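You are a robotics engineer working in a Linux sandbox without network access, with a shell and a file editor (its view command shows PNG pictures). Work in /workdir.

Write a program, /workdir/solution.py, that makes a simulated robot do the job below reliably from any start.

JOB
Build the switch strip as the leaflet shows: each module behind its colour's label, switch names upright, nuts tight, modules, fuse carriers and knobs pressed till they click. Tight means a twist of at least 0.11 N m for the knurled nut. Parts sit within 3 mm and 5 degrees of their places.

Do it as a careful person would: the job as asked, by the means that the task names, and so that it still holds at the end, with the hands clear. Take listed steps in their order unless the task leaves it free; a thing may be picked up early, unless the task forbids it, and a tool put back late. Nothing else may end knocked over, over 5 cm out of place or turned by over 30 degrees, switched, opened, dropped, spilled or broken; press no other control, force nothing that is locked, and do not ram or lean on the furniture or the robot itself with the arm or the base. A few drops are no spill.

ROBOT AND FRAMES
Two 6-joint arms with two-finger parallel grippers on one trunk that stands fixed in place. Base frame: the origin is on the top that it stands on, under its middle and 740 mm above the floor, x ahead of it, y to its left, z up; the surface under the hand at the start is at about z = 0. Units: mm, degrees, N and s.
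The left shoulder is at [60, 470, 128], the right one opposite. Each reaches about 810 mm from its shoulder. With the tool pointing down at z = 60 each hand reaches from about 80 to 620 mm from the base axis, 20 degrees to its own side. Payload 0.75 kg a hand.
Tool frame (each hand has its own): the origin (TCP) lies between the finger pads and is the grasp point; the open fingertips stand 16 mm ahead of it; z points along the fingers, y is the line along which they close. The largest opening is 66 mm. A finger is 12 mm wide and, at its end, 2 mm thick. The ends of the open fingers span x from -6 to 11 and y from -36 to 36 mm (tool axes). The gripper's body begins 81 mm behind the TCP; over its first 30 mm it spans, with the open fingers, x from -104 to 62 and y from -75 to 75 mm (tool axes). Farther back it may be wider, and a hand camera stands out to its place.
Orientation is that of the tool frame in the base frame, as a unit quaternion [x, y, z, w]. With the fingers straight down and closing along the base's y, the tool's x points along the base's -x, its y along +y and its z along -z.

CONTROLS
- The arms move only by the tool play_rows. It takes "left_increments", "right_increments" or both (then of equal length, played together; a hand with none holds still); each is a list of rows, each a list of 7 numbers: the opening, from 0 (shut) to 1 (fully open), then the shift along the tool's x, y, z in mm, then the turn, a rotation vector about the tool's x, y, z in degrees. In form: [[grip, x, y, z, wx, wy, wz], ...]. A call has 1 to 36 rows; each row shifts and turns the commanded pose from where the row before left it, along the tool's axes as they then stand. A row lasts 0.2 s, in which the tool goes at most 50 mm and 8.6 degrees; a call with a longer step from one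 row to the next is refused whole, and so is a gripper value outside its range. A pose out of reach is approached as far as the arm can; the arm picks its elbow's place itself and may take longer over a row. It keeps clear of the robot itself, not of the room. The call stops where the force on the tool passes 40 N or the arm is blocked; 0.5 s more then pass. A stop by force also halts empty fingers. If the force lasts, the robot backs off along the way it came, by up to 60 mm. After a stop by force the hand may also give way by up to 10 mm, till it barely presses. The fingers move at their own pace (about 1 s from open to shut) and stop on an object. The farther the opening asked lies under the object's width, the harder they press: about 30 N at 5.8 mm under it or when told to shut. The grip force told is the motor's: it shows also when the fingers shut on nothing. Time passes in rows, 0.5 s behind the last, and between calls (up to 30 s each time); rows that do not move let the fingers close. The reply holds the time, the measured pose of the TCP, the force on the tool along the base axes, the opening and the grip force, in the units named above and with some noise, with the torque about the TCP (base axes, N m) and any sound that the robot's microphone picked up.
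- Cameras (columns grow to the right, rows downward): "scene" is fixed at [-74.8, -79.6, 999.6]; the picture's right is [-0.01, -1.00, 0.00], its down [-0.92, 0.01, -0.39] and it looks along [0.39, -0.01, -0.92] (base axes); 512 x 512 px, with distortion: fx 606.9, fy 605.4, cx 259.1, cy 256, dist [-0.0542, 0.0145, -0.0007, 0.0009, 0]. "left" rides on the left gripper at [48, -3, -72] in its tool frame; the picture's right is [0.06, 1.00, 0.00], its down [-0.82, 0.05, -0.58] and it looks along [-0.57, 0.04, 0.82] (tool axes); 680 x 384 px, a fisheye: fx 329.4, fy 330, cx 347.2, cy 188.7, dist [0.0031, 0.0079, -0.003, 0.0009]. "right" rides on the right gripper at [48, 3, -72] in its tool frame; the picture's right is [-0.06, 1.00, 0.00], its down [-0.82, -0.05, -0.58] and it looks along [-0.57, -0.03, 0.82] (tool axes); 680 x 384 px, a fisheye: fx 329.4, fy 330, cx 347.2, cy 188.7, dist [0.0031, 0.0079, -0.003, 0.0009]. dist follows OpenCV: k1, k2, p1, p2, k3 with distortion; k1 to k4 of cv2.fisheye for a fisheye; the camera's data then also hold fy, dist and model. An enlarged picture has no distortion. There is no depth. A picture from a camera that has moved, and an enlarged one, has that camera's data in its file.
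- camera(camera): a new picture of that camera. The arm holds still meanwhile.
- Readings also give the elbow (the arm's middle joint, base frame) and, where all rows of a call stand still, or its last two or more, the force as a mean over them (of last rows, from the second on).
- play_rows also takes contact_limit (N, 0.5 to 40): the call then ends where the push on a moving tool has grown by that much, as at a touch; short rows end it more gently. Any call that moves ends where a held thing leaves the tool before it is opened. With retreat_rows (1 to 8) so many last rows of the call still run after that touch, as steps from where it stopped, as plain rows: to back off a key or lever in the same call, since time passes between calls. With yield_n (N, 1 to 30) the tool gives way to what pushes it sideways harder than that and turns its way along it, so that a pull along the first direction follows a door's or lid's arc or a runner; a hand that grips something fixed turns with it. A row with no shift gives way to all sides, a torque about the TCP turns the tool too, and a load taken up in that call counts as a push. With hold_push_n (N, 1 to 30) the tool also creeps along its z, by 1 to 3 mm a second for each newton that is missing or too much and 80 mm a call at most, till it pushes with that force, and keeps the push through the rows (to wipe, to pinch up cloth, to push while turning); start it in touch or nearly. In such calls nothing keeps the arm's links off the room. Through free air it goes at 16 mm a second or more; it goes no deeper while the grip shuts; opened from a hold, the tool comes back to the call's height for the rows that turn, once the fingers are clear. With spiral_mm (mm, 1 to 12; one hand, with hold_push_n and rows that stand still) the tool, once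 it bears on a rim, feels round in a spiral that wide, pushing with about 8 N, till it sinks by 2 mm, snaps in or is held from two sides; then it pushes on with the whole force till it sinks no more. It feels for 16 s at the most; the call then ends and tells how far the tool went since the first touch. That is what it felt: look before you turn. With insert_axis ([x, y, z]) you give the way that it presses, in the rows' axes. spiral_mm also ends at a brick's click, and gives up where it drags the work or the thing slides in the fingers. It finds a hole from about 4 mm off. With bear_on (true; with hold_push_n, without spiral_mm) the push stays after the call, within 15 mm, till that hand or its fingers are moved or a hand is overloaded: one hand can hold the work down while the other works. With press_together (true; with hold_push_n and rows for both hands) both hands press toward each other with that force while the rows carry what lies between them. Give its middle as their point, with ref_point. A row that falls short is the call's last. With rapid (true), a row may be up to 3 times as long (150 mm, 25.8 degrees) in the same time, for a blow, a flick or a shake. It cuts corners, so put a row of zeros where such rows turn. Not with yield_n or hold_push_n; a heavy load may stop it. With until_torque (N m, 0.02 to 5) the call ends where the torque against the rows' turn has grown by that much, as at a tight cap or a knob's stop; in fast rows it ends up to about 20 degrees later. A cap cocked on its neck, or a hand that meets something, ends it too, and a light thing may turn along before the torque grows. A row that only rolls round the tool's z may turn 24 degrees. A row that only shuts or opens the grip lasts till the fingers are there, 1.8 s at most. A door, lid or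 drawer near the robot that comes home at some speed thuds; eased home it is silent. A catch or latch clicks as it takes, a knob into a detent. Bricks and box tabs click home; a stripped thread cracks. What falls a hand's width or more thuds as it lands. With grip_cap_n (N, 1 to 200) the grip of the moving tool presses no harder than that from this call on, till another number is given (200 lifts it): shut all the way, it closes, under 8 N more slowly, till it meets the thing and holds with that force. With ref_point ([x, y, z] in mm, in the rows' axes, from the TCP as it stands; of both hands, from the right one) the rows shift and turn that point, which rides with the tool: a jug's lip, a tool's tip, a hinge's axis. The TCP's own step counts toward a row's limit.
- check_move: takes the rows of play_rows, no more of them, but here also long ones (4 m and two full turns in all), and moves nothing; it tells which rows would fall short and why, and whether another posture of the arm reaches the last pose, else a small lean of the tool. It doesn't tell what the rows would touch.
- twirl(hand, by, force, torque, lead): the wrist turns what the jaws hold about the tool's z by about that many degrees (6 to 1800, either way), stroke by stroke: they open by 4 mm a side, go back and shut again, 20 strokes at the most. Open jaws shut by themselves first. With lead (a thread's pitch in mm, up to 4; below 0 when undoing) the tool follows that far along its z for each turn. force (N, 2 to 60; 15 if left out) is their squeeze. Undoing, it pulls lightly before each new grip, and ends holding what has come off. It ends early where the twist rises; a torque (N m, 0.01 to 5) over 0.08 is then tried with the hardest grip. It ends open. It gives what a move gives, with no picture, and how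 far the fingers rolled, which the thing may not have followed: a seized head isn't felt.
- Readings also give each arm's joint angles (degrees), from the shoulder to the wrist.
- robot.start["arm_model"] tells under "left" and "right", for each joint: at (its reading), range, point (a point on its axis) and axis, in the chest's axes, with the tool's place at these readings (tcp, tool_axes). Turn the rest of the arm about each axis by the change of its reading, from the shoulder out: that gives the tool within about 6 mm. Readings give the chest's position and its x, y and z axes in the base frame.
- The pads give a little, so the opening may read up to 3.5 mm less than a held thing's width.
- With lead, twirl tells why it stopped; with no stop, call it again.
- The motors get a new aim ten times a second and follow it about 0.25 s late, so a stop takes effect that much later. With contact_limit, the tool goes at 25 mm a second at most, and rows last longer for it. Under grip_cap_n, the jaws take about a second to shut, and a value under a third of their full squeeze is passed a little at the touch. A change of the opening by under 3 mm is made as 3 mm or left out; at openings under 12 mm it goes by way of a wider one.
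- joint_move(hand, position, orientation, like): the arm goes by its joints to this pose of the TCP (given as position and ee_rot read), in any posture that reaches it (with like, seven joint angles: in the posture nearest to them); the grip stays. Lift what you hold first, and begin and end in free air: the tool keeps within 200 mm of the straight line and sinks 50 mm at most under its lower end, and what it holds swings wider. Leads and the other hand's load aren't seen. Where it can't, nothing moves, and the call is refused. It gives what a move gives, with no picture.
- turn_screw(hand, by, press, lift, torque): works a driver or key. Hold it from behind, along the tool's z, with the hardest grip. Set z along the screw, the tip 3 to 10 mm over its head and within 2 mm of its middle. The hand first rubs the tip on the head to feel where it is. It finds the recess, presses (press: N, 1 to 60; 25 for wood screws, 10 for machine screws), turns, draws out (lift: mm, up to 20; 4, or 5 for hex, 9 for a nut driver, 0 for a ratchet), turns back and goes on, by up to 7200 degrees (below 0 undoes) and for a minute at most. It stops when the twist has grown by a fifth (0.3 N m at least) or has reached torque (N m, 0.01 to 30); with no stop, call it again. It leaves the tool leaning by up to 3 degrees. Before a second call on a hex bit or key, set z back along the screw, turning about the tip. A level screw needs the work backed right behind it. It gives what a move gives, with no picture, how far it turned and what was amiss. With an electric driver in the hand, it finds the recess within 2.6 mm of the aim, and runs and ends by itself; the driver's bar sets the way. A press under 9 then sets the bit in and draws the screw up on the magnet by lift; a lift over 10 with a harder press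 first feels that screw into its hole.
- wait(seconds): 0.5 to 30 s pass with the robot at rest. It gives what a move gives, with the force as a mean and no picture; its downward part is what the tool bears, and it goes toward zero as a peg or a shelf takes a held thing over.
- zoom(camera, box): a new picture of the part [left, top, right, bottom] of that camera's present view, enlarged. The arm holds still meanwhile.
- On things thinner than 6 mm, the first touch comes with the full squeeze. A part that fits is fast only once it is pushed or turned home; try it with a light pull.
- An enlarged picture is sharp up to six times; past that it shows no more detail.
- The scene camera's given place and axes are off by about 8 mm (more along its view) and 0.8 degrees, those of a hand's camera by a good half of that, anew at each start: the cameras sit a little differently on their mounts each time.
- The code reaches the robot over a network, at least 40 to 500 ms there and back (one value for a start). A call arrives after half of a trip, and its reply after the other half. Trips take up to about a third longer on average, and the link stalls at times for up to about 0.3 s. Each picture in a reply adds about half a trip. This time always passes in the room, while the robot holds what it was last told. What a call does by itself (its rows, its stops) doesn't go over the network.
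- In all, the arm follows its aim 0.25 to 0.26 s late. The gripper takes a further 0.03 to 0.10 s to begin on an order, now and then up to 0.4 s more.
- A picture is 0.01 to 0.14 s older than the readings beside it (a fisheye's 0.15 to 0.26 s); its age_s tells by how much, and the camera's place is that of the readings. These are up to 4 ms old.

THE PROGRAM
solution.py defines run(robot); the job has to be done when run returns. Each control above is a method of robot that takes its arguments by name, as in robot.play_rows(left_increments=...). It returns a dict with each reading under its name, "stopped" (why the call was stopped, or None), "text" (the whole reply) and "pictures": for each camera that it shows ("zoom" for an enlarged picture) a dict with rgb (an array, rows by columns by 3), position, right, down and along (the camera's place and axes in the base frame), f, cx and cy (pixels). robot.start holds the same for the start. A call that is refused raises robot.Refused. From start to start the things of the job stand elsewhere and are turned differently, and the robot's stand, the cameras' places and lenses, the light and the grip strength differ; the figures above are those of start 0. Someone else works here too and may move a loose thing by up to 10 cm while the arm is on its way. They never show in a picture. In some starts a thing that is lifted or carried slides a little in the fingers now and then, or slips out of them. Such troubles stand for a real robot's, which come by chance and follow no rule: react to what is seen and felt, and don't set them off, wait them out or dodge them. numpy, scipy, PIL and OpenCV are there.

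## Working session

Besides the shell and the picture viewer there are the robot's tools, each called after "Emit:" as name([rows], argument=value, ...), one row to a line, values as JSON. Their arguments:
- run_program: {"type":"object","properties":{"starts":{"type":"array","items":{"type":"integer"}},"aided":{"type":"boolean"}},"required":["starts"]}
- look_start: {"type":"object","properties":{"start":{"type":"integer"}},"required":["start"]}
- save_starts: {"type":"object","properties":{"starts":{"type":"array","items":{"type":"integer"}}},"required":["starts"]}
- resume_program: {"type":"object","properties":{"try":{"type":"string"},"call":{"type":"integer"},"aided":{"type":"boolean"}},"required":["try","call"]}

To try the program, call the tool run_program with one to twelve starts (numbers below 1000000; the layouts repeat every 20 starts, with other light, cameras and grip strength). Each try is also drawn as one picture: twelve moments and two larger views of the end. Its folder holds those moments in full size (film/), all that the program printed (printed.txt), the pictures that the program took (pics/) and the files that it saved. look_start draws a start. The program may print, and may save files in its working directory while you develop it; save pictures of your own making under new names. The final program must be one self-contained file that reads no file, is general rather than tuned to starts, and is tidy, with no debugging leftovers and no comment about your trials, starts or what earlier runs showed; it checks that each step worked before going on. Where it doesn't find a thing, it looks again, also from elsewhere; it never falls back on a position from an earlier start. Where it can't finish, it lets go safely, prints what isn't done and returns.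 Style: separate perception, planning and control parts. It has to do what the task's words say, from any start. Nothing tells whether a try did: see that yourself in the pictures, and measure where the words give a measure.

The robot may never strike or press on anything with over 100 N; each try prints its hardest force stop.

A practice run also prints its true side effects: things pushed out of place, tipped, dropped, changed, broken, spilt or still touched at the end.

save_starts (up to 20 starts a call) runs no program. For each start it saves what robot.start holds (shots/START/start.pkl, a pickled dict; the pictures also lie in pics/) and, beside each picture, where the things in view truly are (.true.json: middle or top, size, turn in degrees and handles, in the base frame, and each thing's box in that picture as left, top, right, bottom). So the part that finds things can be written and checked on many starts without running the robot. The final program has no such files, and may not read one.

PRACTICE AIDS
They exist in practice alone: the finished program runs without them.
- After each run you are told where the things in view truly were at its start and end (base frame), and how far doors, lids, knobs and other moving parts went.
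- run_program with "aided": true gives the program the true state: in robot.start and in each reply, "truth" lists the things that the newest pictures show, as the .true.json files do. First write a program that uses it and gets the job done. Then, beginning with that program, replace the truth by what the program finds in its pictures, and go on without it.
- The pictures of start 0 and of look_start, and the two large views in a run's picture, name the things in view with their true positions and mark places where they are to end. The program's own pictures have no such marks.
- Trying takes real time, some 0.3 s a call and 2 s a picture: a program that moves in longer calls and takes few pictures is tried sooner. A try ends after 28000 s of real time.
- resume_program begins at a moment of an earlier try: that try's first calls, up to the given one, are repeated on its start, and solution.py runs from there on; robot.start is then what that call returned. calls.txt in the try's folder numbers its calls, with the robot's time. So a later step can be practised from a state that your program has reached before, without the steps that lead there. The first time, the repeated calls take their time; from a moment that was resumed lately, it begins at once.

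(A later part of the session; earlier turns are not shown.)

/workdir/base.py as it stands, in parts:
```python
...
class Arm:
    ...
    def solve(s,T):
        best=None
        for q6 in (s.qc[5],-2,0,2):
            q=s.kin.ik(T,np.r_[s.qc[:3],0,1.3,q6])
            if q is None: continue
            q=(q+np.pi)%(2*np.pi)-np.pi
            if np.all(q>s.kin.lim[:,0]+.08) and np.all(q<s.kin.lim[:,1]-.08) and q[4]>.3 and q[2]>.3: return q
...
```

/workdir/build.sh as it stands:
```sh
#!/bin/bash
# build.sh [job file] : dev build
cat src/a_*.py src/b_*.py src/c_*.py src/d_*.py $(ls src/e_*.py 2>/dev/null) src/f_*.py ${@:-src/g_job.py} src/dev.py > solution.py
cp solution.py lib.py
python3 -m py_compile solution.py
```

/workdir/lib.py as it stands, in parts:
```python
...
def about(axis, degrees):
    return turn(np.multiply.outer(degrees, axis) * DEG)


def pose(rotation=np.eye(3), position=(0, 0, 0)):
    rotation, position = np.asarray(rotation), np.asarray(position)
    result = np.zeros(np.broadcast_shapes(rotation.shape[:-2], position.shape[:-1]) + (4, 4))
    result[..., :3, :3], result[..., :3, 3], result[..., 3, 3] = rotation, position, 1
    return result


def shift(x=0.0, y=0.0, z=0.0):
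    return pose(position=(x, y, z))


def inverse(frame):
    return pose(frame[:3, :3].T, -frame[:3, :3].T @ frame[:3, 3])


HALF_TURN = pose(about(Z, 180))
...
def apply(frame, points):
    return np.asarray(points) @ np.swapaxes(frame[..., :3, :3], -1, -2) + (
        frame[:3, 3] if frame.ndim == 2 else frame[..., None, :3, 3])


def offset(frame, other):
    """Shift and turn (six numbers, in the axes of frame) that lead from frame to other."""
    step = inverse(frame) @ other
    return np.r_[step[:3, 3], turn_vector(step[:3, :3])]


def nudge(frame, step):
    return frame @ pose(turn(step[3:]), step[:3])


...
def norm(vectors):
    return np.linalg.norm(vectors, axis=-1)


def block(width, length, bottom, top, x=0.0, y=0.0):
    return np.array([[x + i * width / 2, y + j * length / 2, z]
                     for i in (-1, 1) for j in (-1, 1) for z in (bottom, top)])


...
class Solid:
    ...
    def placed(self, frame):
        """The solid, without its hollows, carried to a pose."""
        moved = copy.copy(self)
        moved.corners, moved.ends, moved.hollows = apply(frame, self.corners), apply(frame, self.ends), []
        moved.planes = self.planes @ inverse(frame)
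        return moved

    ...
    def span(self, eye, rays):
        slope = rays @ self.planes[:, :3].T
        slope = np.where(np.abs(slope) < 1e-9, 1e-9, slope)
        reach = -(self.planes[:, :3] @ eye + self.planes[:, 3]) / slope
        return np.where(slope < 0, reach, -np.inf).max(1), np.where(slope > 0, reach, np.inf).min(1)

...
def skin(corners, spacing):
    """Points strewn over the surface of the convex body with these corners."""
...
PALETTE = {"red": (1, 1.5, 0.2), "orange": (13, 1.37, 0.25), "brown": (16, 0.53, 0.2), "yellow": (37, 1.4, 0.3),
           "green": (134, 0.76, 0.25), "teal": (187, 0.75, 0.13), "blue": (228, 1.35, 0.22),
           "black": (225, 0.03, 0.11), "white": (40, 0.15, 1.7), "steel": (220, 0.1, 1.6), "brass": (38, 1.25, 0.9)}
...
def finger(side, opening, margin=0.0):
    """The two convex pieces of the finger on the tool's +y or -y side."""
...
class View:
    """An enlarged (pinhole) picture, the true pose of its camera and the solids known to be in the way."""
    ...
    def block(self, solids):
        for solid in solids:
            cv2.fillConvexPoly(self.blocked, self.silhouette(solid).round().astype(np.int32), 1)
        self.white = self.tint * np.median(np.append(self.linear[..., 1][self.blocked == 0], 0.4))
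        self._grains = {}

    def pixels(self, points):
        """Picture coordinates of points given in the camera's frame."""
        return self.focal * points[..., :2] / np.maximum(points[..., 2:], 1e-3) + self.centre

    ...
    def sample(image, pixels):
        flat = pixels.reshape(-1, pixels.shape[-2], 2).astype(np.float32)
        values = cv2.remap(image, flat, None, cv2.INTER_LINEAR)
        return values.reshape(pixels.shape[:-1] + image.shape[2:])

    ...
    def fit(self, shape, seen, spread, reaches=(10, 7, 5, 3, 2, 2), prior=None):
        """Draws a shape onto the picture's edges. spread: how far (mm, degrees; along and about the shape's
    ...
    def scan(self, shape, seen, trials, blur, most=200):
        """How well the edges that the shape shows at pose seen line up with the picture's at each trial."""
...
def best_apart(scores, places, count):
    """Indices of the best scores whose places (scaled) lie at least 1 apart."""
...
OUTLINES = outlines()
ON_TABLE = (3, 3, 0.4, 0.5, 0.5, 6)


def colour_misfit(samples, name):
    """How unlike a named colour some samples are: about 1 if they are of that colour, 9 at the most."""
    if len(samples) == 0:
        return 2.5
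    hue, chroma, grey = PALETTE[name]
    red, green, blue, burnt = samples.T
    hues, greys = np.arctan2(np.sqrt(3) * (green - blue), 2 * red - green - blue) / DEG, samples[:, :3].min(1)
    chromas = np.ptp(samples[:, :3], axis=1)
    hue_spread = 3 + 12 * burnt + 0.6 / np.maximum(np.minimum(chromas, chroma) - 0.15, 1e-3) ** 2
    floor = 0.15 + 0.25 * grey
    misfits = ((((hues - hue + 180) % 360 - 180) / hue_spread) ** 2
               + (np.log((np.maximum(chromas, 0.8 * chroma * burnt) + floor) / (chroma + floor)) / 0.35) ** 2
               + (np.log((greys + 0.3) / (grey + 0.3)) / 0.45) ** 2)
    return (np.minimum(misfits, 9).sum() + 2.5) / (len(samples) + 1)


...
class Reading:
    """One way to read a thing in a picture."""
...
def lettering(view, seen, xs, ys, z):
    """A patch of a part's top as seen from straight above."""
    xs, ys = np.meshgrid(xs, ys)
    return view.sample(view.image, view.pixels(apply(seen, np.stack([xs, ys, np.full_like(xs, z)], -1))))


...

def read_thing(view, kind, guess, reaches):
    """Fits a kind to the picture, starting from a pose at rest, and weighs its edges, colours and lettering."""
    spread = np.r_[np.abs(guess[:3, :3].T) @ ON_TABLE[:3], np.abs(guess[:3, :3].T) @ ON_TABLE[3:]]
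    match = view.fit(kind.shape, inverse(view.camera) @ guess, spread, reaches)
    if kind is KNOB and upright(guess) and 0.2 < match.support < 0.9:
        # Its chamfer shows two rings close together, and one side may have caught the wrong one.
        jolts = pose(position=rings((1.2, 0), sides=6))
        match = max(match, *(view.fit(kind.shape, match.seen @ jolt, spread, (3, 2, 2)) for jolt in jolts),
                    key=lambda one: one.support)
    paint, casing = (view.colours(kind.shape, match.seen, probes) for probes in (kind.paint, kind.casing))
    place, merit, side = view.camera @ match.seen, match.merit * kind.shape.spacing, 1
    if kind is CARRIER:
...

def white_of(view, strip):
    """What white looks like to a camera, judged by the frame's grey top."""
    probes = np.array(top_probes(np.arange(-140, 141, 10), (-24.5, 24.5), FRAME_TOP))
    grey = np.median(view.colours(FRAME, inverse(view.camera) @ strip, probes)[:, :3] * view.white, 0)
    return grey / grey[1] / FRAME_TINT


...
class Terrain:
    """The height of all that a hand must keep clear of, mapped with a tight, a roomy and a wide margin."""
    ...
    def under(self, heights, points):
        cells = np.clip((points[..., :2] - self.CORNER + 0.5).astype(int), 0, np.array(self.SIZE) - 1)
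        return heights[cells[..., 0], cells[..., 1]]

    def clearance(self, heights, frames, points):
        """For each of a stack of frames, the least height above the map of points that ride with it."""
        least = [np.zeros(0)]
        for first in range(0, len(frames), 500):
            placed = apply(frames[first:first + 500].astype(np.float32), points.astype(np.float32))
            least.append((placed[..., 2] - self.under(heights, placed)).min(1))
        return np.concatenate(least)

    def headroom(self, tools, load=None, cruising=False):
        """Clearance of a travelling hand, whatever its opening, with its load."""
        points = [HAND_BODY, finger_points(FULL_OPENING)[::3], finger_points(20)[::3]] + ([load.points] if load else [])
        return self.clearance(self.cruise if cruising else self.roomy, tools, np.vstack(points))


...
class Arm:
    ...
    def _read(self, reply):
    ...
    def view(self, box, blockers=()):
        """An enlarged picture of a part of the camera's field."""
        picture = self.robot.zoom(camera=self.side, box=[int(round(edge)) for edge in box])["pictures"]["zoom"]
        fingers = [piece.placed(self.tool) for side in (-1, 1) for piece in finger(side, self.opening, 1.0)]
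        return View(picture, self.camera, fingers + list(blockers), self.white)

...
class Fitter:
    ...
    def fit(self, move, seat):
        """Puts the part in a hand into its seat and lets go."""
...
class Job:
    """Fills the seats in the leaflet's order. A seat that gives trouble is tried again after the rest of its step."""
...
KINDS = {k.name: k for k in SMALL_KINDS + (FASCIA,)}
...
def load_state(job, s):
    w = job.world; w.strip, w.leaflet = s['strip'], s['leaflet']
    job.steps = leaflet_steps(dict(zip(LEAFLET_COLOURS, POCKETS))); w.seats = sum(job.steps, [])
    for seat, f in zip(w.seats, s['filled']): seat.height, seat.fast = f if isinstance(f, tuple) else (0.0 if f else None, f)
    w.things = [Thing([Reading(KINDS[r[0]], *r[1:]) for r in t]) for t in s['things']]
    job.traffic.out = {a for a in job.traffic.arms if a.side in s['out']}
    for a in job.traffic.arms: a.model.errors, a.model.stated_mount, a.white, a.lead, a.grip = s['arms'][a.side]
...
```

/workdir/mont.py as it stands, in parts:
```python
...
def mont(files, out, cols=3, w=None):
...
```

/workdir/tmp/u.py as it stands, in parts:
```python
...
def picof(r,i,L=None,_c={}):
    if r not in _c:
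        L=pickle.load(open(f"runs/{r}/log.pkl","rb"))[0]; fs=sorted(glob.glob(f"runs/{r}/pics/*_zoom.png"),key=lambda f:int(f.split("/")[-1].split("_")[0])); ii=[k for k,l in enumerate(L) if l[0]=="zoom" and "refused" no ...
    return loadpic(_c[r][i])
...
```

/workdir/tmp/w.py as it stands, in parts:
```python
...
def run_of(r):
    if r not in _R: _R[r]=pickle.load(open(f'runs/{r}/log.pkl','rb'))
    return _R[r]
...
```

Emit:
resume_program(try="035_start15", call=50, aided=true)

```text
start 15: the program ran to its end; ended at 733 s after 280 calls; force stops 0; side effects: none; picture: runs/038_start15/film.png
truly, at the start (base frame, mm): brass fascia middle [447.0, -73.0, 7.0], turned 94.0 degrees; red switch module middle [436.0, -341.0, 20.0], turned -107.0 degrees; yellow switch module middle [252.0, 138.0, 20.0], turned -117.0 degrees; blue switch module middle [361.0, 142.0, 20.0], turned -107.0 degrees; green switch module middle [156.0, -24.0, 20.0], turned -87.0 degrees; white pilot lamp middle [190.0, -335.0, 12.0], turned 173.0 degrees; orange fuse holder middle [136.0, 193.0, 12.0], turned 169.0 degrees; brown fuse holder middle [133.0, -240.0, 12.0], turned -50.0 degrees; black dimmer module middle [283.0, -364.0, 30.0], turned -54.0 degrees; teal dimmer module middle [391.0, 244.0, 12.0], turned 111.0 degrees; orange fuse carrier middle [174.0, -116.0, 14.0], turned -106.0 degrees; brown fuse carrier middle [264.0, -212.0, 6.0], turned 43.0 degrees; knurled nut middle [297.0, -27.0, 5.0], turned -108.0 degrees; knurled nut middle [249.0, -49.0, 5.0], turned 76.0 degrees; dimmer knob middle [265.0, -148.0, 9.0], turned -112.0 degrees; dimmer knob middle [219.0, 0.0, 9.0], turned -170.0 degrees
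truly, at the end (base frame, mm): brass fascia middle [447.0, -73.0, 7.0], turned 94.0 degrees; red switch module middle [358.0, -47.0, 50.0], turned -128.0 degrees; yellow switch module middle [177.0, 42.0, 20.0], turned 119.0 degrees; blue switch module middle [224.0, 42.0, 12.0], turned -94.0 degrees; green switch module middle [158.0, -21.0, 20.0], turned -151.0 degrees; white pilot lamp middle [407.0, -240.0, 20.0], turned -16.0 degrees; orange fuse holder middle [469.0, -200.0, 31.0], turned 59.0 degrees; brown fuse holder middle [355.0, -147.0, 42.0], turned -171.0 degrees; black dimmer module middle [436.0, -136.0, 43.0], turned -36.0 degrees; teal dimmer module middle [223.0, -136.0, 12.0], turned 150.0 degrees; orange fuse carrier middle [174.0, -116.0, 14.0], turned -106.0 degrees; brown fuse carrier middle [264.0, -212.0, 6.0], turned 43.0 degrees; knurled nut middle [297.0, -27.0, 5.0], turned -108.0 degrees; knurled nut middle [249.0, -49.0, 5.0], turned 76.0 degrees; dimmer knob middle [265.0, -151.0, 9.0], turned -107.0 degrees; dimmer knob middle [217.0, -3.0, 9.0], turned -171.0 degrees
red switch at -84 mm [358.0, -47.0, 50.0] 0
yellow switch at -56 mm StopIteration()
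blue switch at +56 mm [224.0, 42.0, 12.0] 90
green switch at +84 mm StopIteration()
white pilot lamp at +0 mm [407.0, -240.0, 20.0] 90
orange fuse holder at -28 mm [469.0, -200.0, 31.0] 0
brown fuse holder at +28 mm [355.0, -147.0, 42.0] 90
black dimmer at -130 mm [436.0, -136.0, 43.0] 0
teal dimmer at +130 mm [223.0, -136.0, 12.0] 90
cpu 51
```

```bash
cd /workdir && echo "034_start13 227" > resume.txt
```

```text
(no output)
```

Emit:
resume_program(try="034_start13", call=227, aided=true)

```text
start 13: the program ran to its end; ended at 1063 s after 170 calls; force stops 0; side effects: none; picture: runs/039_start13/film.png
truly, at the start (base frame, mm): brass fascia middle [410.0, -136.0, 7.0], turned -92.0 degrees; red switch module middle [343.0, -414.0, 20.0], turned -118.0 degrees; yellow switch module middle [345.0, 104.0, 12.0], turned -118.0 degrees; blue switch module middle [150.0, 178.0, 20.0], turned -115.0 degrees; green switch module middle [245.0, 84.0, 20.0], turned -107.0 degrees; white pilot lamp middle [120.0, -190.0, 12.0], turned -152.0 degrees; orange fuse holder middle [441.0, 152.0, 12.0], turned 57.0 degrees; brown fuse holder middle [379.0, -340.0, 12.0], turned -18.0 degrees; black dimmer module middle [232.0, -303.0, 30.0], turned -118.0 degrees; teal dimmer module middle [342.0, 174.0, 12.0], turned -164.0 degrees; orange fuse carrier middle [202.0, -218.0, 6.0], turned -38.0 degrees; brown fuse carrier middle [194.0, -88.0, 14.0], turned -106.0 degrees; knurled nut middle [225.0, -135.0, 5.0], turned -103.0 degrees; knurled nut middle [262.0, -90.0, 5.0], turned -108.0 degrees; dimmer knob middle [305.0, -215.0, 9.0], turned -85.0 degrees; dimmer knob middle [274.0, -138.0, 9.0], turned -69.0 degrees
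truly, at the end (base frame, mm): brass fascia middle [410.0, -136.0, 7.0], turned -92.0 degrees; red switch module middle [350.0, -16.0, 28.0], turned -90.0 degrees; yellow switch module middle [350.0, -44.0, 29.0], turned -90.0 degrees; blue switch module middle [350.0, -156.0, 28.0], turned -90.0 degrees; green switch module middle [350.0, -184.0, 28.0], turned -90.0 degrees; white pilot lamp middle [347.0, 25.0, 40.0], turned 90.0 degrees; orange fuse holder middle [273.0, -1.0, 18.0], turned 30.0 degrees; brown fuse holder middle [350.0, -225.0, 40.0], turned -90.0 degrees; black dimmer module middle [409.0, -258.0, 43.0], turned -81.0 degrees; teal dimmer module middle [332.0, -103.0, 60.0], turned -110.0 degrees; orange fuse carrier middle [202.0, -218.0, 6.0], turned -38.0 degrees; brown fuse carrier middle [194.0, -88.0, 14.0], turned -106.0 degrees; knurled nut middle [225.0, -135.0, 5.0], turned -103.0 degrees; knurled nut middle [262.0, -90.0, 5.0], turned -108.0 degrees; dimmer knob middle [305.0, -215.0, 9.0], turned -85.0 degrees; dimmer knob middle [274.0, -138.0, 9.0], turned -69.0 degrees
white pilot lamp at +0 mm [347.0, 25.0, 40.0] 90
orange fuse holder at -28 mm StopIteration()
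brown fuse holder at +28 mm [350.0, -225.0, 40.0] 90
black dimmer at -130 mm [409.0, -258.0, 43.0] 0
teal dimmer at +130 mm [332.0, -103.0, 60.0] 0
cpu 41
```

```bash
cd /workdir && echo "034_start10 459" > resume.txt; sed -i 's/rng.uniform(-36, 36)/rng.uniform(-1, 1) * (36 if on_table else 18)/' tmp/j_drop.py; ./build.sh src/g_job.py tmp/j_drop.py
```

```text
(no output)
```

Emit:
resume_program(try="034_start10", call=459, aided=true)

```text
start 10: the program ran to its end; ended at 1311 s after 130 calls; force stops 0; side effects: none; picture: runs/040_start10/film.png
truly, at the start (base frame, mm): brass fascia middle [382.0, -158.0, 7.0], turned 83.0 degrees; red switch module middle [191.0, -370.0, 20.0], turned -78.0 degrees; yellow switch module middle [442.0, 79.0, 20.0], turned -110.0 degrees; blue switch module middle [278.0, 232.0, 20.0], turned -119.0 degrees; green switch module middle [226.0, 54.0, 20.0], turned -61.0 degrees; white pilot lamp middle [64.0, -208.0, 12.0], turned -167.0 degrees; orange fuse holder middle [322.0, 297.0, 12.0], turned -172.0 degrees; brown fuse holder middle [106.0, 40.0, 12.0], turned -141.0 degrees; black dimmer module middle [250.0, -372.0, 30.0], turned -101.0 degrees; teal dimmer module middle [328.0, 178.0, 30.0], turned -88.0 degrees; orange fuse carrier middle [256.0, -284.0, 6.0], turned -9.0 degrees; brown fuse carrier middle [180.0, -181.0, 14.0], turned -103.0 degrees; knurled nut middle [148.0, -129.0, 5.0], turned -88.0 degrees; knurled nut middle [256.0, -73.0, 5.0], turned -60.0 degrees; dimmer knob middle [208.0, -127.0, 9.0], turned -163.0 degrees; dimmer knob middle [165.0, -74.0, 9.0], turned -114.0 degrees
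truly, at the end (base frame, mm): brass fascia middle [300.0, -100.0, 37.0], turned -90.0 degrees; red switch module middle [300.0, -16.0, 28.0], turned -90.0 degrees; yellow switch module middle [300.0, -44.0, 28.0], turned -91.0 degrees; blue switch module middle [300.0, -156.0, 28.0], turned -89.0 degrees; green switch module middle [300.0, -184.0, 28.0], turned -90.0 degrees; white pilot lamp middle [300.0, -100.0, 28.0], turned -91.0 degrees; orange fuse holder middle [300.0, -72.0, 26.0], turned -91.0 degrees; brown fuse holder middle [300.0, -128.0, 26.0], turned 90.0 degrees; black dimmer module middle [300.0, 30.0, 38.0], turned -90.0 degrees; teal dimmer module middle [300.0, -230.0, 38.0], turned -91.0 degrees; orange fuse carrier middle [298.0, -21.0, 53.0], turned 180.0 degrees; brown fuse carrier middle [288.0, -77.0, 58.0], turned -58.0 degrees; knurled nut middle [309.0, -125.0, 49.0], turned -107.0 degrees; knurled nut middle [300.0, 30.0, 55.0], turned 61.0 degrees; dimmer knob middle [315.0, -234.0, 57.0], turned 103.0 degrees; dimmer knob middle [283.0, -177.0, 54.0], turned 106.0 degrees
orange fuse carrier at -28 mm [298.0, -21.0, 53.0] 94
brown fuse carrier at +28 mm [288.0, -77.0, 58.0] 0
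steel nut at -130 mm [300.0, 30.0, 55.0] 0
steel nut at +130 mm [309.0, -125.0, 49.0] 0
brass knob at -130 mm [315.0, -234.0, 57.0] 90
brass knob at +130 mm [283.0, -177.0, 54.0] 10
cpu 21
```

```bash
cd /workdir && rm resume.txt; cat > tmp/d0.py <<'E'
from tmp.w import *
def cases(runs=('037_start15','038_start15','039_start13','040_start10')):
    for r in runs:
        L,N=run_of(r)
        for k,n in enumerate(N):
            if n[1]!='drop': continue
            state=[m for m in N[:k] if m[1]=='state'][-1][3]
            class R: start=L[0][2]
            job=Job(R); load_state(job,state); views=[]
            for i in [n[0]]+[m[0] for m in N[k+1:k+4] if m[1]=='close']:
                arm=[a for a in job.traffic.arms if a.side==L[i][1]['camera']][0]
                for a in job.traffic.arms: a._read([l[2] for l in L[:i+1] if l[0]=='play_rows' and 'refused' not in l[2]][-1])
                views.append(View(picof(r,i),arm.camera,[p.placed(arm.tool) for s in(-1,1) for p in finger(s,arm.opening,1.0)],arm.white))
            yield r,job,KINDS[n[2]],n[3],n[4],n[5],views
if __name__=='__main__':
    ims=[]
    for r,job,k,c,spot,t,vs in cases():
        if t['foot_top_z'][0]>0 or t['tilt']%90: ims+=[np.clip(v.image,0,255).astype(np.uint8)[:,:,::-1] for v in vs[2:3]]
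    mont(ims,'tmp/a.png',6,210)
E
python3 -m tmp.d0
```

```text
(no output)
```

View /workdir/tmp/a.png

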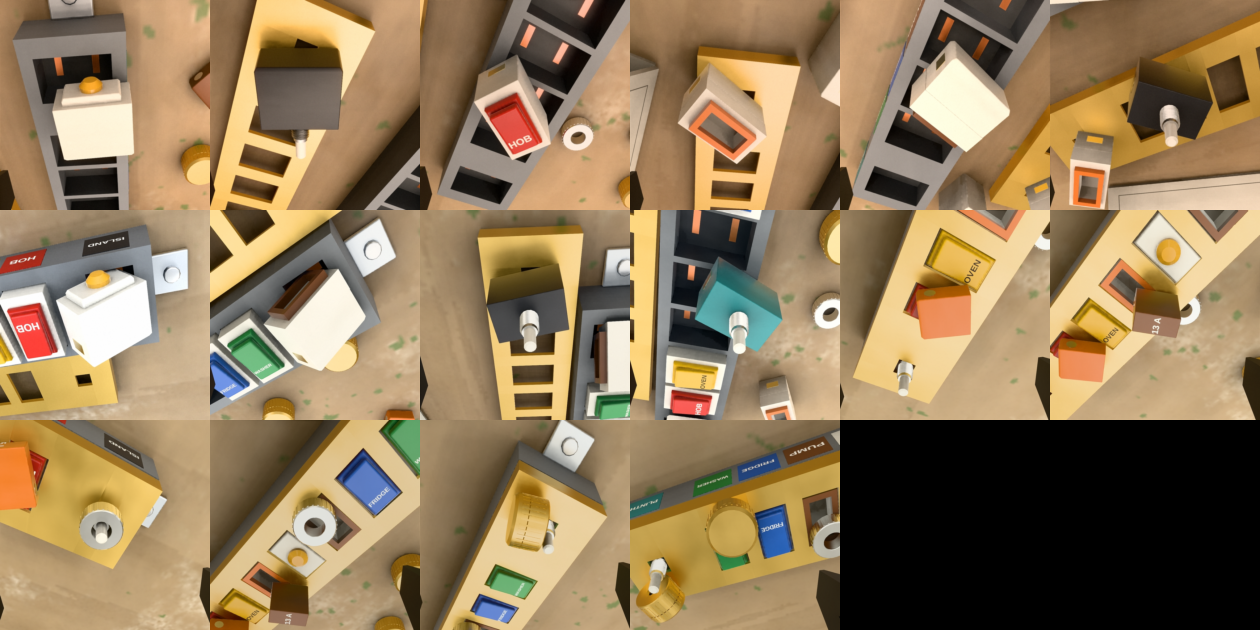

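```bash
cd /workdir && cat > tmp/e.py <<'E'
from tmp.ed import *
sub(P,'ON_TABLE = (3, 3, 0.4, 0.5, 0.5, 6)\n','''# How far (mm along and degrees about the base's axes) a thing may lie from a guess at its pose.
ON_TABLE, PERCHED = (3, 3, 0.4, 0.5, 0.5, 6), (3, 3, 2, 5, 5, 6)
''')
span(P,'def read_thing(','    match = view.fit(kind.shape, inverse','''def read_thing(view, kind, guess, reaches, leeway=ON_TABLE):
    """Fits a kind to the picture, starting from a pose at rest, and weighs its edges, colours and lettering."""
    spread = (np.reshape(leeway, (2, 3)) @ np.abs(guess[:3, :3])).ravel()
''')
sub(P,'def white_of(','''def find_perched(view, kind, colour, guesses):
    """The best readings of a part that lies on or against something. guesses: a stack of poses for each attitude."""
    back, peaks = inverse(view.camera), []
    for trials in guesses:
        scores = view.scan(kind.shape, back @ trials[len(trials) // 2], back @ trials, 4, 60)
        peaks += [(scores[k], trials[k]) for k in best_apart(scores, trials[:, :2, 3] / 15, 2)]
    scores, poses = map(np.array, zip(*peaks))
    places = np.c_[poses[:, :3, 3] / 5, poses[:, :3, 2] * 4, np.abs(poses[:, :3, 0]) * 4 * (not kind.is_round)]
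    readings = [read_thing(view, kind, poses[k], (12, 9, 6, 4, 3, 2), PERCHED) for k in best_apart(scores, places, 60)]
    return sorted(readings, key=lambda reading: -reading.scores[colour])


def white_of(''')
sub(E_,'''    def headroom(self''','''    def perches(self, kind, centre, reach):
        """For each attitude of a part, its poses when it is let down onto what stands round a point."""
        steps = np.arange(-reach, reach + 1, 2.5)
        spots = centre + np.array(list(itertools.product(steps, steps, (0,))))
        spots = np.vstack([centre, spots[self.under(self.wide, spots) > 0]])
        rolls = [about(Y, roll) for roll in np.arange(0, 181, 22.5)]
        if not kind.is_round:
            rolls += [about(X, roll) for roll in np.arange(22.5, 180, 22.5)]
            rolls += [about(Y, 90) @ about(Z, roll) for roll in (22.5, 45, 67.5, 112.5, 135, 157.5)]
        for roll, yaw in itertools.product(rolls, range(0, 360, 12)):
            poses = pose(about(Z, yaw) @ roll, spots) @ shift(z=-kind.size[2] / 2)
            poses[:, 2, 3] -= self.clearance(self.tight, poses, kind.skin[::2])
            yield poses

    def headroom(self''')
E
python3 -m tmp.e && ./build.sh && cat > tmp/d1.py <<'E'
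from tmp.d0 import *
ims=[];out=[]
for r,job,k,c,spot,t,vs in cases():
    if not(t['foot_top_z'][0]>0 or t['tilt']%90): continue
    w=job.world; ter=Terrain(w); cen=np.array(t['centre']); t0=time.time()
    rs=find_perched(vs[0],k,c,ter.perches(k,spot,60)); t1=time.time()-t0
    good=[x for x in rs if norm(x.middle-cen)<16]; bad=[x for x in rs if norm(x.middle-cen)>=16]
    f=lambda x:'%s %.2f %d z%.2f cl%.0f'%(x.middle-cen,x.support,x.scores[c],x.pose[2,2],ter.clearance(ter.tight,x.pose[None],k.skin)[0])
    print(r[:3],k.name[-6:],t['tilt'],'%.0fs'%t1,[f(x) for x in good[:1]],'BAD',[f(x) for x in bad[:1]]); out.append([(x.pose,x.support,x.scores) for x in rs])
pickle.dump(out,open('tmp/d1.pkl','wb'))
E
python3 -m tmp.d1
```

```text
037 t lamp 90 9s ['[ 5.9 10.   0.6] 0.90 151 z-0.02 cl0'] BAD ['[22.3 57.1  8.7] 0.47 16 z0.93 cl1']
037 dimmer 90 9s [] BAD ['[  2.8 136.6  30.7] 0.43 15 z-0.87 cl3']
038 switch 0 8s ['[ 3.7  6.3 -3.2] 0.75 163 z1.00 cl0'] BAD ['[-6.6 15.   5.4] 0.47 45 z0.72 cl1']
038 holder 0 6s ['[5.7 6.6 0.9] 0.81 186 z1.00 cl2'] BAD ['[ 9.9 14.1  5.4] 0.41 11 z-0.88 cl1']
038 holder 90 8s ['[4.8 7.3 1.7] 0.99 139 z0.01 cl2'] BAD ['[  7.3 -28.2   5.6] 0.57 44 z0.98 cl-1']
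038 dimmer 0 9s ['[ 3.4  4.9 -3.1] 0.49 37 z-0.35 cl1'] BAD ['[20.5 60.8 13.4] 0.41 10 z-0.89 cl3']
039 t lamp 90 7s ['[2.4 1.2 1.2] 0.71 144 z0.03 cl-11'] BAD ['[  1.9 -42.9  31.1] 0.59 55 z-0.02 cl1']
039 holder 90 7s ['[-6.1  1.5  9.7] 0.43 23 z0.02 cl2'] BAD ['[-7.   1.4 16.5] 0.55 67 z0.01 cl4']
039 dimmer 0 7s ['[ -2.2   0.6 -11.9] 0.77 137 z1.00 cl1'] BAD ['[-12.6  43.7  12.7] 0.50 28 z-0.85 cl4']
039 dimmer 0 8s ['[ -2.3   0.5 -12.7] 0.80 158 z1.00 cl1'] BAD ['[  2.4 -53.4  28.1] 0.63 55 z-1.00 cl-2']
040 arrier 94 5s ['[ 8.1 -1.8  8.2] 0.47 36 z-0.04 cl2'] BAD ['[ -0.5 -48.9   0.6] 0.56 3 z-0.93 cl-5']
040 arrier 0 5s ['[15.9  1.2 -0.8] 0.54 -45 z-0.02 cl2'] BAD ['[16.8  0.9 -0.9] 0.61 45 z0.09 cl0']
040 nut 0 2s ['[ 2.   0.1 -7.3] 0.84 70 z0.98 cl-2'] BAD ['[  -1.9 -105.7   27.9] 0.63 38 z-0.31 cl0']
040 nut 0 2s ['[ 1.6 -1.6 -2.3] 0.89 88 z1.00 cl-3'] BAD ['[ -7.9 -18.2   6.1] 0.84 66 z-0.06 cl-0']
040 knob 90 3s ['[-5.3 -3.7  9.7] 0.43 26 z0.75 cl-4'] BAD ['[-15.4  44.    4.3] 0.67 43 z0.27 cl1']
040 knob 10 3s ['[ 1.8 -0.9  2.9] 0.74 80 z0.96 cl1'] BAD ['[17.1 19.3  7.3] 0.60 34 z-0.02 cl1']
```

```bash
cd /workdir && cat > tmp/e.py <<'E'
from tmp.ed import *
sub(P,'(3, 3, 2, 5, 5, 6)','(3, 3, 5, 5, 5, 6)')
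sub(P,'back @ trials, 4, 60)','back @ trials, 6, 60)')
sub(P,'(12, 9, 6, 4, 3, 2), PERCHED','(16, 12, 9, 6, 4, 3, 2), PERCHED')
sub(E_,'poses[:, 2, 3] -= self.clearance(self.tight, poses, kind.skin[::2])','poses[:, 2, 3] -= self.clearance(self.tight, poses, core) - 1')
sub(E_,'        rolls = [about(Y, roll) for roll in np.arange(0, 181','        core = kind.skin[::2] - 3 * np.sign(kind.skin[::2].round() - Z * kind.size[2] / 2)\n        rolls = [about(Y, roll) for roll in np.arange(0, 181')
E
python3 -m tmp.e && ./build.sh && sed -i 's/find_perched(vs\[0\],k,c,ter.perches(k,spot,60))/find_perched(vs[int(sys.argv[1])],k,c,ter.perches(k,cen+3,42))/; s/d1.pkl.,/d1_%s.pkl'"'"'%sys.argv[1],/' tmp/d1.py && (python3 -m tmp.d1 1 > tmp/o1 & python3 -m tmp.d1 2 > tmp/o2; wait; cat tmp/o1 tmp/o2)
```

```text
037 t lamp 90 7s ['[6.2 9.7 0.7] 0.96 145 z-0.02 cl0'] BAD ['[12.9 46.2  8.9] 0.66 23 z-0.88 cl-3']
037 dimmer 90 5s ['[11.4 -5.3  1.1] 0.81 124 z-0.01 cl0'] BAD ['[19.1 -6.3  6.6] 0.36 20 z-0.39 cl-7']
038 switch 0 6s ['[ 3.3  6.1 -3.2] 0.83 161 z1.00 cl0'] BAD ['[10.  15.5 -0.8] 0.45 -1 z-0.94 cl-6']
038 holder 0 5s ['[5.8 7.  0.3] 0.93 205 z1.00 cl1'] BAD ['[14.4 13.2  6.8] 0.45 15 z-0.79 cl4']
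038 holder 90 5s ['[4.7 7.3 1.1] 0.98 128 z0.01 cl1'] BAD ['[ -1.7 -18.4   8.3] 0.43 -53 z-0.11 cl-4']
038 dimmer 0 5s ['[7.8 9.5 6.4] 0.40 -17 z-0.93 cl-5'] BAD ['[  4.    7.  -13.9] 0.78 69 z1.00 cl-1']
039 t lamp 90 6s ['[2.2 0.4 0.2] 0.83 161 z0.00 cl-11'] BAD ['[  0.8 -18.   22.4] 0.40 25 z-0.38 cl-0']
039 holder 90 5s ['[-3.3  1.3  0.9] 0.85 155 z-0.00 cl-11'] BAD ['[ 1.  43.9 22. ] 0.53 33 z-0.73 cl-5']
039 dimmer 0 5s ['[ -2.2   0.4 -12.1] 0.93 148 z1.00 cl1'] BAD ['[-31.3  41.6   6.1] 0.45 17 z-0.40 cl-23']
039 dimmer 0 5s ['[-3.   1.3  6.5] 0.39 -19 z-1.00 cl-6'] BAD ['[13.4 25.3 10.2] 0.52 22 z-0.92 cl-0']
040 arrier 94 4s ['[ 6.3 -0.7 -2. ] 0.29 3 z0.01 cl-2'] BAD ['[  6.9 -28.4   0.5] 0.66 -4 z-0.92 cl-10']
040 arrier 0 4s ['[14.2 -2.  -5.8] 0.56 29 z0.07 cl-2'] BAD ['[15.1 -1.9 -6.5] 0.46 -6 z-0.05 cl-3']
040 nut 0 2s ['[ 0.5 -1.7 -2.1] 0.89 88 z0.99 cl-19'] BAD ['[ 11.3 -39.7  -0.8] 0.31 0 z0.03 cl-4']
040 nut 0 2s ['[ 1.5 -1.3 -2. ] 0.83 60 z0.99 cl-3'] BAD ['[ -7.7 -30.8  14.8] 0.54 27 z-0.36 cl4']
040 knob 90 2s ['[ 0.9 -3.8 -4.6] 0.74 40 z-0.02 cl-11'] BAD ['[-13.8  42.8   4.1] 0.62 36 z-0.33 cl-1']
040 knob 10 2s ['[ 1.1 -1.5  1.8] 0.81 89 z0.97 cl-1'] BAD ['[23.8 13.1  4.2] 0.63 32 z-0.75 cl-4']
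037 t lamp 90 5s ['[5.3 9.5 0.8] 0.74 139 z-0.00 cl1'] BAD ['[ 4.7 16.6  4.9] 0.56 48 z-0.70 cl-4']
037 dimmer 90 5s ['[10.8 -5.   0.6] 0.74 114 z-0.02 cl-0'] BAD ['[ 11.8 -10.   16. ] 0.49 14 z0.01 cl4']
038 switch 0 5s ['[3.6 4.2 0. ] 0.58 45 z-1.00 cl-4'] BAD ['[-3.3 27.6  2. ] 0.27 -35 z0.00 cl-1']
038 holder 0 5s ['[ 5.2  6.4 -0.3] 0.93 229 z1.00 cl1'] BAD ['[ 8.9 23.1 -2.1] 0.31 -21 z-0.66 cl-5']
038 holder 90 5s ['[4.8 7.7 1.1] 0.96 188 z0.00 cl1'] BAD ['[ -9.2 -32.8   0.6] 0.50 51 z-0.46 cl-6']
038 dimmer 0 5s ['[  4.6   6.7 -12.8] 0.79 164 z1.00 cl0'] BAD ['[ 10.4   3.2 -12. ] 0.27 4 z0.91 cl-2']
039 t lamp 90 5s ['[1.2 0.4 2. ] 0.47 45 z-0.06 cl-9'] BAD ['[ 0.2 13.6 11.8] 0.34 17 z-0.40 cl-3']
039 holder 90 5s ['[-2.8  0.9  0.6] 0.84 239 z0.00 cl-11'] BAD ['[ 19.3 -10.2  12.1] 0.34 0 z-0.65 cl2']
039 dimmer 0 6s ['[ -2.3   0.1 -13.2] 0.84 154 z1.00 cl-0'] BAD ['[  1.4  -6.3 -19.7] 0.29 -4 z-0.01 cl-4']
039 dimmer 0 5s ['[ -2.    0.4 -13.5] 0.83 166 z1.00 cl0'] BAD ['[18.2 15.7 -0.2] 0.35 -9 z-0.70 cl-10']
040 arrier 94 4s ['[ 5.4 -9.   2.6] 0.31 -6 z-0.00 cl-3'] BAD ['[  6.5 -24.2   3.9] 0.53 -29 z-0.02 cl-3']
040 arrier 0 4s ['[ 1.2 -1.8  0.1] 0.91 132 z1.00 cl0'] BAD ['[ 15.1 -27.1  -7.7] 0.68 -19 z0.35 cl-11']
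040 nut 0 2s ['[-0.9 -3.   3.8] 0.71 85 z1.00 cl11'] BAD ['[ -5.5  30.6 -37.2] 0.62 38 z-0.37 cl-2']
040 nut 0 2s ['[-2.2  2.1  0.4] 0.68 52 z-0.51 cl-7'] BAD ['[ -8.3 -20.7   0.8] 0.77 57 z0.28 cl-5']
040 knob 90 2s ['[-1.2  0.9 -4. ] 0.79 60 z0.00 cl-27'] BAD ['[-8.5 41.9  3.4] 0.61 34 z-0.70 cl-2']
040 knob 10 2s ['[-0.7 -1.   3.9] 0.75 60 z0.98 cl2'] BAD ['[16.7 -1.5  2.5] 0.53 21 z0.00 cl-4']
```

```bash
cd /workdir && cat > tmp/e.py <<'E'
from tmp.ed import *
span(P,'def colour_misfit(','    hue, chroma, grey = PALETTE','''def colour_misfits(samples, name):
    """How unlike a named colour each sample is: about 1 if it is of that colour, 9 at the most."""
''')
sub(P,'''    return (np.minimum(misfits, 9).sum() + 2.5) / (len(samples) + 1)
''','''    return np.minimum(misfits, 9)


def colour_misfit(samples, name):
    """The mean misfit of some samples, drawn toward a middling one if they are few."""
    return (colour_misfits(samples, name).sum() + 2.5) / (len(samples) + 1)
''')
span(P,'def find_perched(','def white_of(','''def read_in_space(views, kind, place):
    """Fits a kind that may lie at any height and tilt to several pictures at once."""
    for reach in (16, 12, 9, 6, 4, 3, 2):
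        matches = [view.fit(kind.shape, inverse(view.camera) @ place, (4, 4, 4, 6, 6, 6), (reach,)) for view in views]
        pull = sum(match.information @ offset(place, view.camera @ match.seen) for view, match in zip(views, matches))
        place = nudge(place, np.linalg.solve(sum(match.information for match in matches), pull))
    readings = [read_thing(view, kind, place, (2,)) for view in views]
    if sum(reading.pose[:3, 1] @ place[:3, 1] for reading in readings) < 0:
        place = place @ HALF_TURN
    return Reading(kind, place, np.mean([reading.support for reading in readings]),
                   {colour: np.mean([reading.scores[colour] for reading in readings]) for colour in kind.colours})


def find_perched(views, kind, colour, guesses):
    """The best reading of a part that lies on or against something. guesses: a stack of poses for each attitude."""
    def likeness(view):
        values = view.linear.reshape(-1, 3)
        misfits = colour_misfits(np.c_[values / view.white / 0.75, values.max(1) > 0.94],
                                 "white" if len(kind.casing) else colour)
        return (1 - misfits / 9).astype(np.float32).reshape(view.blocked.shape)

    maps, peaks = [likeness(view) for view in views], []
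    inner = block(*0.6 * kind.size[:2], 0.2 * kind.size[2], 0.8 * kind.size[2])
    for trials in guesses:
        scores = sum(view.sample(like, view.pixels(apply(inverse(view.camera) @ trials, inner))).mean(1)
                     for view, like in zip(views, maps)) * 0.4
        chosen = scores.argsort()[-len(scores) // 3:]
        trials, scores = trials[chosen], scores[chosen]
        for view in views:
            seen = inverse(view.camera) @ trials
            scores += view.scan(kind.shape, seen[-1], seen, 6, 60)
        peaks += [(scores[k], trials[k]) for k in best_apart(scores, trials[:, :2, 3] / 15, 2)]
    scores, poses = map(np.array, zip(*peaks))
    places = np.c_[poses[:, :3, 3] / 5, poses[:, :3, 2] * 4, np.abs(poses[:, :3, 0]) * 4 * (not kind.is_round)]
    readings = [read_in_space(views, kind, poses[k]) for k in best_apart(scores, places, 40)]
    return sorted(readings, key=lambda reading: -reading.scores[colour])


''')
sub(P,'''# How far (mm along and degrees about the base's axes) a thing may lie from a guess at its pose.
ON_TABLE, PERCHED = (3, 3, 0.4, 0.5, 0.5, 6), (3, 3, 5, 5, 5, 6)
''','''# How far (mm along and degrees about the base's axes) a thing at rest may lie from a guess at its pose.
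AT_REST = np.array([(3, 3, 0.4), (0.5, 0.5, 6)])
''')
sub(P,', reaches, leeway=ON_TABLE):',', reaches):')
sub(P,'np.reshape(leeway, (2, 3)) @','AT_REST @')
sub(E_,'            yield poses\n','            yield np.vstack([shift(z=-sunk) @ poses for sunk in (0, 4, 8, 12)])\n')
sub(E_,'self.clearance(self.tight, poses, core) - 1','self.clearance(self.tight, poses, core) - 3')
E
python3 -m tmp.e && ./build.sh && sed -i 's/find_perched(vs\[int(sys.argv\[1\])\]/find_perched([vs[int(j)] for j in sys.argv[1]]/; s/cen=np.array(t\[.centre.\]);/cen=np.array(t["centre"])-(0,0,13*(k is DIMMER and t["tilt"]==0));/' tmp/d1.py && (python3 -m tmp.d1 12 > tmp/o1 & python3 -m tmp.d1 123 > tmp/o2; wait; cat tmp/o1 tmp/o2)
```

```text
037 t lamp 90 14s ['[5.3 9.6 0.6] 0.66 103 z-0.01 cl1'] BAD ['[  6.8 -19.5  -5.2] 0.29 -48 z1.00 cl-10']
037 dimmer 90 15s ['[11.2 -5.4  1.7] 0.72 105 z-0.03 cl1'] BAD ['[18.  -0.9 -5.1] 0.30 -13 z0.04 cl-14']
038 switch 0 15s ['[ 2.5  5.2 -4.1] 0.33 -39 z1.00 cl-1'] BAD ['[ 5.2 43.2 -9.2] 0.22 -32 z-0.35 cl-6']
038 holder 0 14s ['[ 5.5  6.8 -1.5] 0.67 89 z1.00 cl-1'] BAD ['[ 10.9  12.6 -10.9] 0.30 -56 z0.93 cl-12']
038 holder 90 14s ['[ 0.4  8.1 -2. ] 0.27 -30 z0.03 cl-7'] BAD ['[ -9.  -37.3  -0.9] 0.34 -3 z-0.33 cl-5']
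038 dimmer 0 15s ['[4.4 6.8 0.5] 0.73 102 z1.00 cl1'] BAD ['[17.6  3.6 -6.4] 0.24 -39 z0.94 cl-9']
039 t lamp 90 14s ['[ 2.3  0.4 -0.2] 0.78 160 z-0.01 cl-11'] BAD ['[  0.6 -11.1  15.5] 0.26 -27 z-0.02 cl-5']
039 holder 90 13s ['[-3.2  1.2 -0.2] 0.84 195 z-0.00 cl-12'] BAD ['[-6.6  0.8 14.6] 0.23 -44 z-0.69 cl-1']
039 dimmer 0 13s ['[-2.2  0.2 -0.4] 0.86 145 z1.00 cl-0'] BAD ['[-1.9 -6.9 14.6] 0.29 -29 z-0.72 cl-2']
039 dimmer 0 13s ['[-2.1  0.6 -0.8] 0.83 128 z1.00 cl0'] BAD []
040 arrier 94 11s ['[ 1.6 -1.1 -0.2] 0.87 91 z0.11 cl-1'] BAD ['[  3.5   1.7 -17. ] 0.32 -8 z-0.04 cl-18']
040 arrier 0 13s ['[ 1.3 -1.9  0.4] 0.90 109 z1.00 cl1'] BAD ['[ -6.9   8.2 -20.9] 0.27 -64 z0.14 cl-14']
040 nut 0 6s ['[ 1.  -2.   0.6] 0.80 85 z1.00 cl-6'] BAD []
040 nut 0 5s ['[ 1.4 -1.6  0.4] 0.83 54 z1.00 cl0'] BAD ['[-5.4 18.1  2.7] 0.49 18 z0.09 cl-8']
040 knob 90 5s ['[-4.2 -3.4 11.8] 0.38 6 z-0.37 cl-11'] BAD ['[-29.9  -5.4 -18. ] 0.23 6 z0.95 cl-38']
040 knob 10 5s ['[ 0.4 -1.4  0.6] 0.83 72 z0.99 cl-2'] BAD []
037 t lamp 90 20s ['[5.8 9.8 0.7] 0.71 108 z-0.02 cl0'] BAD ['[  6.5 -18.8 -13. ] 0.17 -54 z-0.05 cl-16']
037 dimmer 90 20s ['[10.7 -4.9  0.2] 0.62 101 z0.01 cl-1'] BAD ['[13.8 -8.9 -3.5] 0.24 -31 z-0.38 cl-11']
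038 switch 0 19s ['[ 6.9  3.1 -2.6] 0.40 -8 z0.96 cl-3'] BAD ['[-18.5   0.8   4.1] 0.17 -66 z-0.73 cl-2']
038 holder 0 21s ['[ 3.6  3.8 -1.1] 0.39 -26 z1.00 cl0'] BAD ['[  6.8  12.5 -14.3] 0.31 -58 z0.50 cl-15']
038 holder 90 20s ['[5.  7.5 0.5] 0.93 162 z-0.01 cl0'] BAD ['[-17.4  11.3  -5.3] 0.17 -81 z-0.00 cl-13']
038 dimmer 0 19s ['[ 4.7  6.6 -0.2] 0.77 126 z1.00 cl0'] BAD ['[15.7  7.9  0.1] 0.25 -44 z0.11 cl-8']
039 t lamp 90 20s ['[ 2.3  0.4 -0.2] 0.84 152 z-0.01 cl-11'] BAD []
039 holder 90 19s ['[-3.1  1.1 -0.1] 0.81 166 z0.00 cl-12'] BAD []
039 dimmer 0 19s ['[-2.2  0.1 -0.3] 0.83 163 z1.00 cl-0'] BAD ['[-1.5 -6.9 17. ] 0.23 -65 z-0.72 cl0']
039 dimmer 0 18s ['[-2.   0.5 -0.9] 0.75 118 z1.00 cl0'] BAD []
040 arrier 94 16s ['[ 1.4 -1.2  0. ] 0.82 66 z-0.04 cl0'] BAD []
040 arrier 0 16s ['[ 1.2 -1.9 -0.3] 0.87 112 z1.00 cl0'] BAD []
040 nut 0 7s ['[ 1.2 -2.1  0.4] 0.78 88 z1.00 cl-16'] BAD []
040 nut 0 8s ['[ 1.3 -1.6 -0.1] 0.80 53 z1.00 cl-0'] BAD ['[-4.9 16.   3.8] 0.36 1 z0.41 cl-8']
040 knob 90 7s ['[ 0.9  0.8 -3.4] 0.39 6 z-0.70 cl-14'] BAD ['[ -7.   24.9 -12.3] 0.24 -4 z-0.87 cl-12']
040 knob 10 8s ['[ 0.6 -1.4  0.8] 0.83 75 z0.98 cl-2'] BAD ['[ 16.7 -26.3 -13.1] 0.27 -7 z-0.03 cl-18']
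```

```bash
cd /workdir && cat > tmp/e.py <<'E'
from tmp.ed import *
sub(P,'read_thing(view, kind, place, (2,))','read_thing(view, kind, place, (5, 3, 2))')
sub(P,'for reach in (16, 12, 9, 6, 4, 3, 2):','for reach in (16, 12, 12, 9, 9, 6, 6, 4):')
sub(P,'seen[-1], seen, 6, 60)','seen[-1], seen, 4.5, 80)')
sub(E_,'(0, 4, 8, 12)','(0, 5, 10, 15, 20)')
sub('tmp/d0.py','View(picof(r,i),','View(small(picof(r,i)),')
sub('tmp/d0.py','def cases','''def small(p,s=0.67):
    n=int(p['rgb'].shape[0]*s); s=n/p['rgb'].shape[0]; return dict(p,rgb=cv2.resize(p['rgb'],None,fx=s,fy=s,interpolation=cv2.INTER_AREA),f=p['f']*s,cx=p['cx']*s,cy=p['cy']*s)
def cases''')
E
python3 -m tmp.e && ./build.sh && (python3 -m tmp.d1 12 > tmp/o1 & python3 -m tmp.d1 13 > tmp/o2; wait; cat tmp/o1 tmp/o2 | sed 's/BAD \[.\[[^]]*\]/BAD/' | tr -d "'")
```

```text
037 t lamp 90 18s [[5.5 9.7 0.7] 0.84 145 z-0.01 cl0] BAD 0.35 -17 z-0.11 cl-26]
037 dimmer 90 20s [[11.2 -5.4  1.6] 0.72 103 z-0.03 cl1] BAD 0.33 0 z-0.05 cl-16]
038 switch 0 20s [[ 3.4  5.9 -3.4] 0.73 148 z1.00 cl1] BAD 0.22 -41 z-0.07 cl-11]
038 holder 0 18s [[ 5.3  6.8 -1.1] 0.87 188 z1.00 cl0] BAD 0.41 -23 z-0.71 cl-23]
038 holder 90 21s [[  3.1   6.3 -11.9] 0.49 13 z0.08 cl-14] BAD 0.37 2 z-0.32 cl-6]
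038 dimmer 0 22s [[4.5 6.7 0.2] 0.76 111 z1.00 cl0] BAD 0.22 -42 z1.00 cl-23]
039 t lamp 90 20s [[ 2.4  0.4 -0.3] 0.76 150 z-0.02 cl-11] BAD 0.34 7 z-0.03 cl-25]
039 holder 90 24s [[-3.2  1.2 -0.2] 0.83 191 z0.00 cl-12] BAD 0.28 -67 z-0.05 cl-30]
039 dimmer 0 21s [[-2.2  0.3 -0.5] 0.80 131 z1.00 cl-0] BAD 0.34 -34 z-0.91 cl2]
039 dimmer 0 26s [[-2.   0.6 -1. ] 0.81 125 z1.00 cl0] BAD 0.24 -40 z-0.08 cl-22]
040 arrier 94 18s [[ 1.6 -1.2  0.1] 0.85 89 z0.11 cl-1] BAD 0.38 16 z0.13 cl-23]
040 arrier 0 22s [[ 1.2 -1.9  0.2] 0.85 102 z1.00 cl1] BAD 0.31 -2 z0.10 cl-52]
040 nut 0 10s [[ 1.3 -2.   0. ] 0.71 73 z1.00 cl-17] BAD []
040 nut 0 8s [[ 1.5 -1.6  0.4] 0.71 40 z1.00 cl0] BAD 0.34 0 z-0.40 cl-18]
040 knob 90 6s [[ 1.4 -1.9 -1.4] 0.38 18 z0.92 cl-9] BAD 0.23 7 z0.92 cl-38]
040 knob 10 8s [[ 0.7 -1.2  0.8] 0.86 75 z0.98 cl-1] BAD []
037 t lamp 90 19s [[5.9 9.8 1.1] 0.83 140 z-0.02 cl1] BAD 0.32 -11 z-0.07 cl-23]
037 dimmer 90 21s [[10.7 -5.2  1. ] 0.80 163 z0.01 cl-0] BAD 0.24 -22 z-0.09 cl-18]
038 switch 0 20s [[ 2.8  5.4 -3.1] 0.44 8 z0.99 cl-0] BAD 0.30 -59 z-0.69 cl-11]
038 holder 0 18s [[4.7 5.8 1.9] 0.63 54 z-1.00 cl-1] BAD 0.27 -13 z0.42 cl-14]
038 holder 90 19s [[4.9 7.5 0.3] 0.97 144 z-0.01 cl0] BAD 0.28 -70 z-0.16 cl-23]
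038 dimmer 0 19s [[4.3 6.5 0.4] 0.76 107 z1.00 cl1] BAD 0.29 -58 z1.00 cl-15]
039 t lamp 90 21s [[ 2.3  0.4 -0.5] 0.90 151 z-0.00 cl-11] BAD 0.36 22 z0.01 cl-29]
039 holder 90 23s [[-3.2  1.   0.1] 0.83 138 z0.00 cl-12] BAD 0.35 -43 z-0.05 cl-26]
039 dimmer 0 20s [[-1.9  0.4 -1. ] 0.72 142 z1.00 cl-1] BAD 0.26 -52 z-0.73 cl1]
039 dimmer 0 24s [[-1.9  0.5 -1.1] 0.79 113 z1.00 cl-0] BAD 0.25 -55 z1.00 cl-17]
040 arrier 94 19s [[ 2.1 -1.  -1.2] 0.73 58 z-0.23 cl-3] BAD 0.33 -10 z-0.00 cl-19]
040 arrier 0 20s [[ 1.1 -2.  -0.5] 0.83 101 z1.00 cl-0] BAD 0.37 -74 z0.16 cl-25]
040 nut 0 9s [[ 1.4 -2.1  0.2] 0.73 77 z1.00 cl-16] BAD []
040 nut 0 8s [[ 1.3 -1.7 -0.2] 0.68 39 z1.00 cl-0] BAD 0.42 11 z0.31 cl-45]
040 knob 90 7s [[ 7.6 -7.5 -8.3] 0.39 6 z-0.72 cl-9] BAD 0.28 0 z-0.85 cl0]
040 knob 10 9s [[ 0.7 -1.5  1.3] 0.88 84 z0.98 cl-1] BAD 0.34 1 z0.01 cl-26]
```

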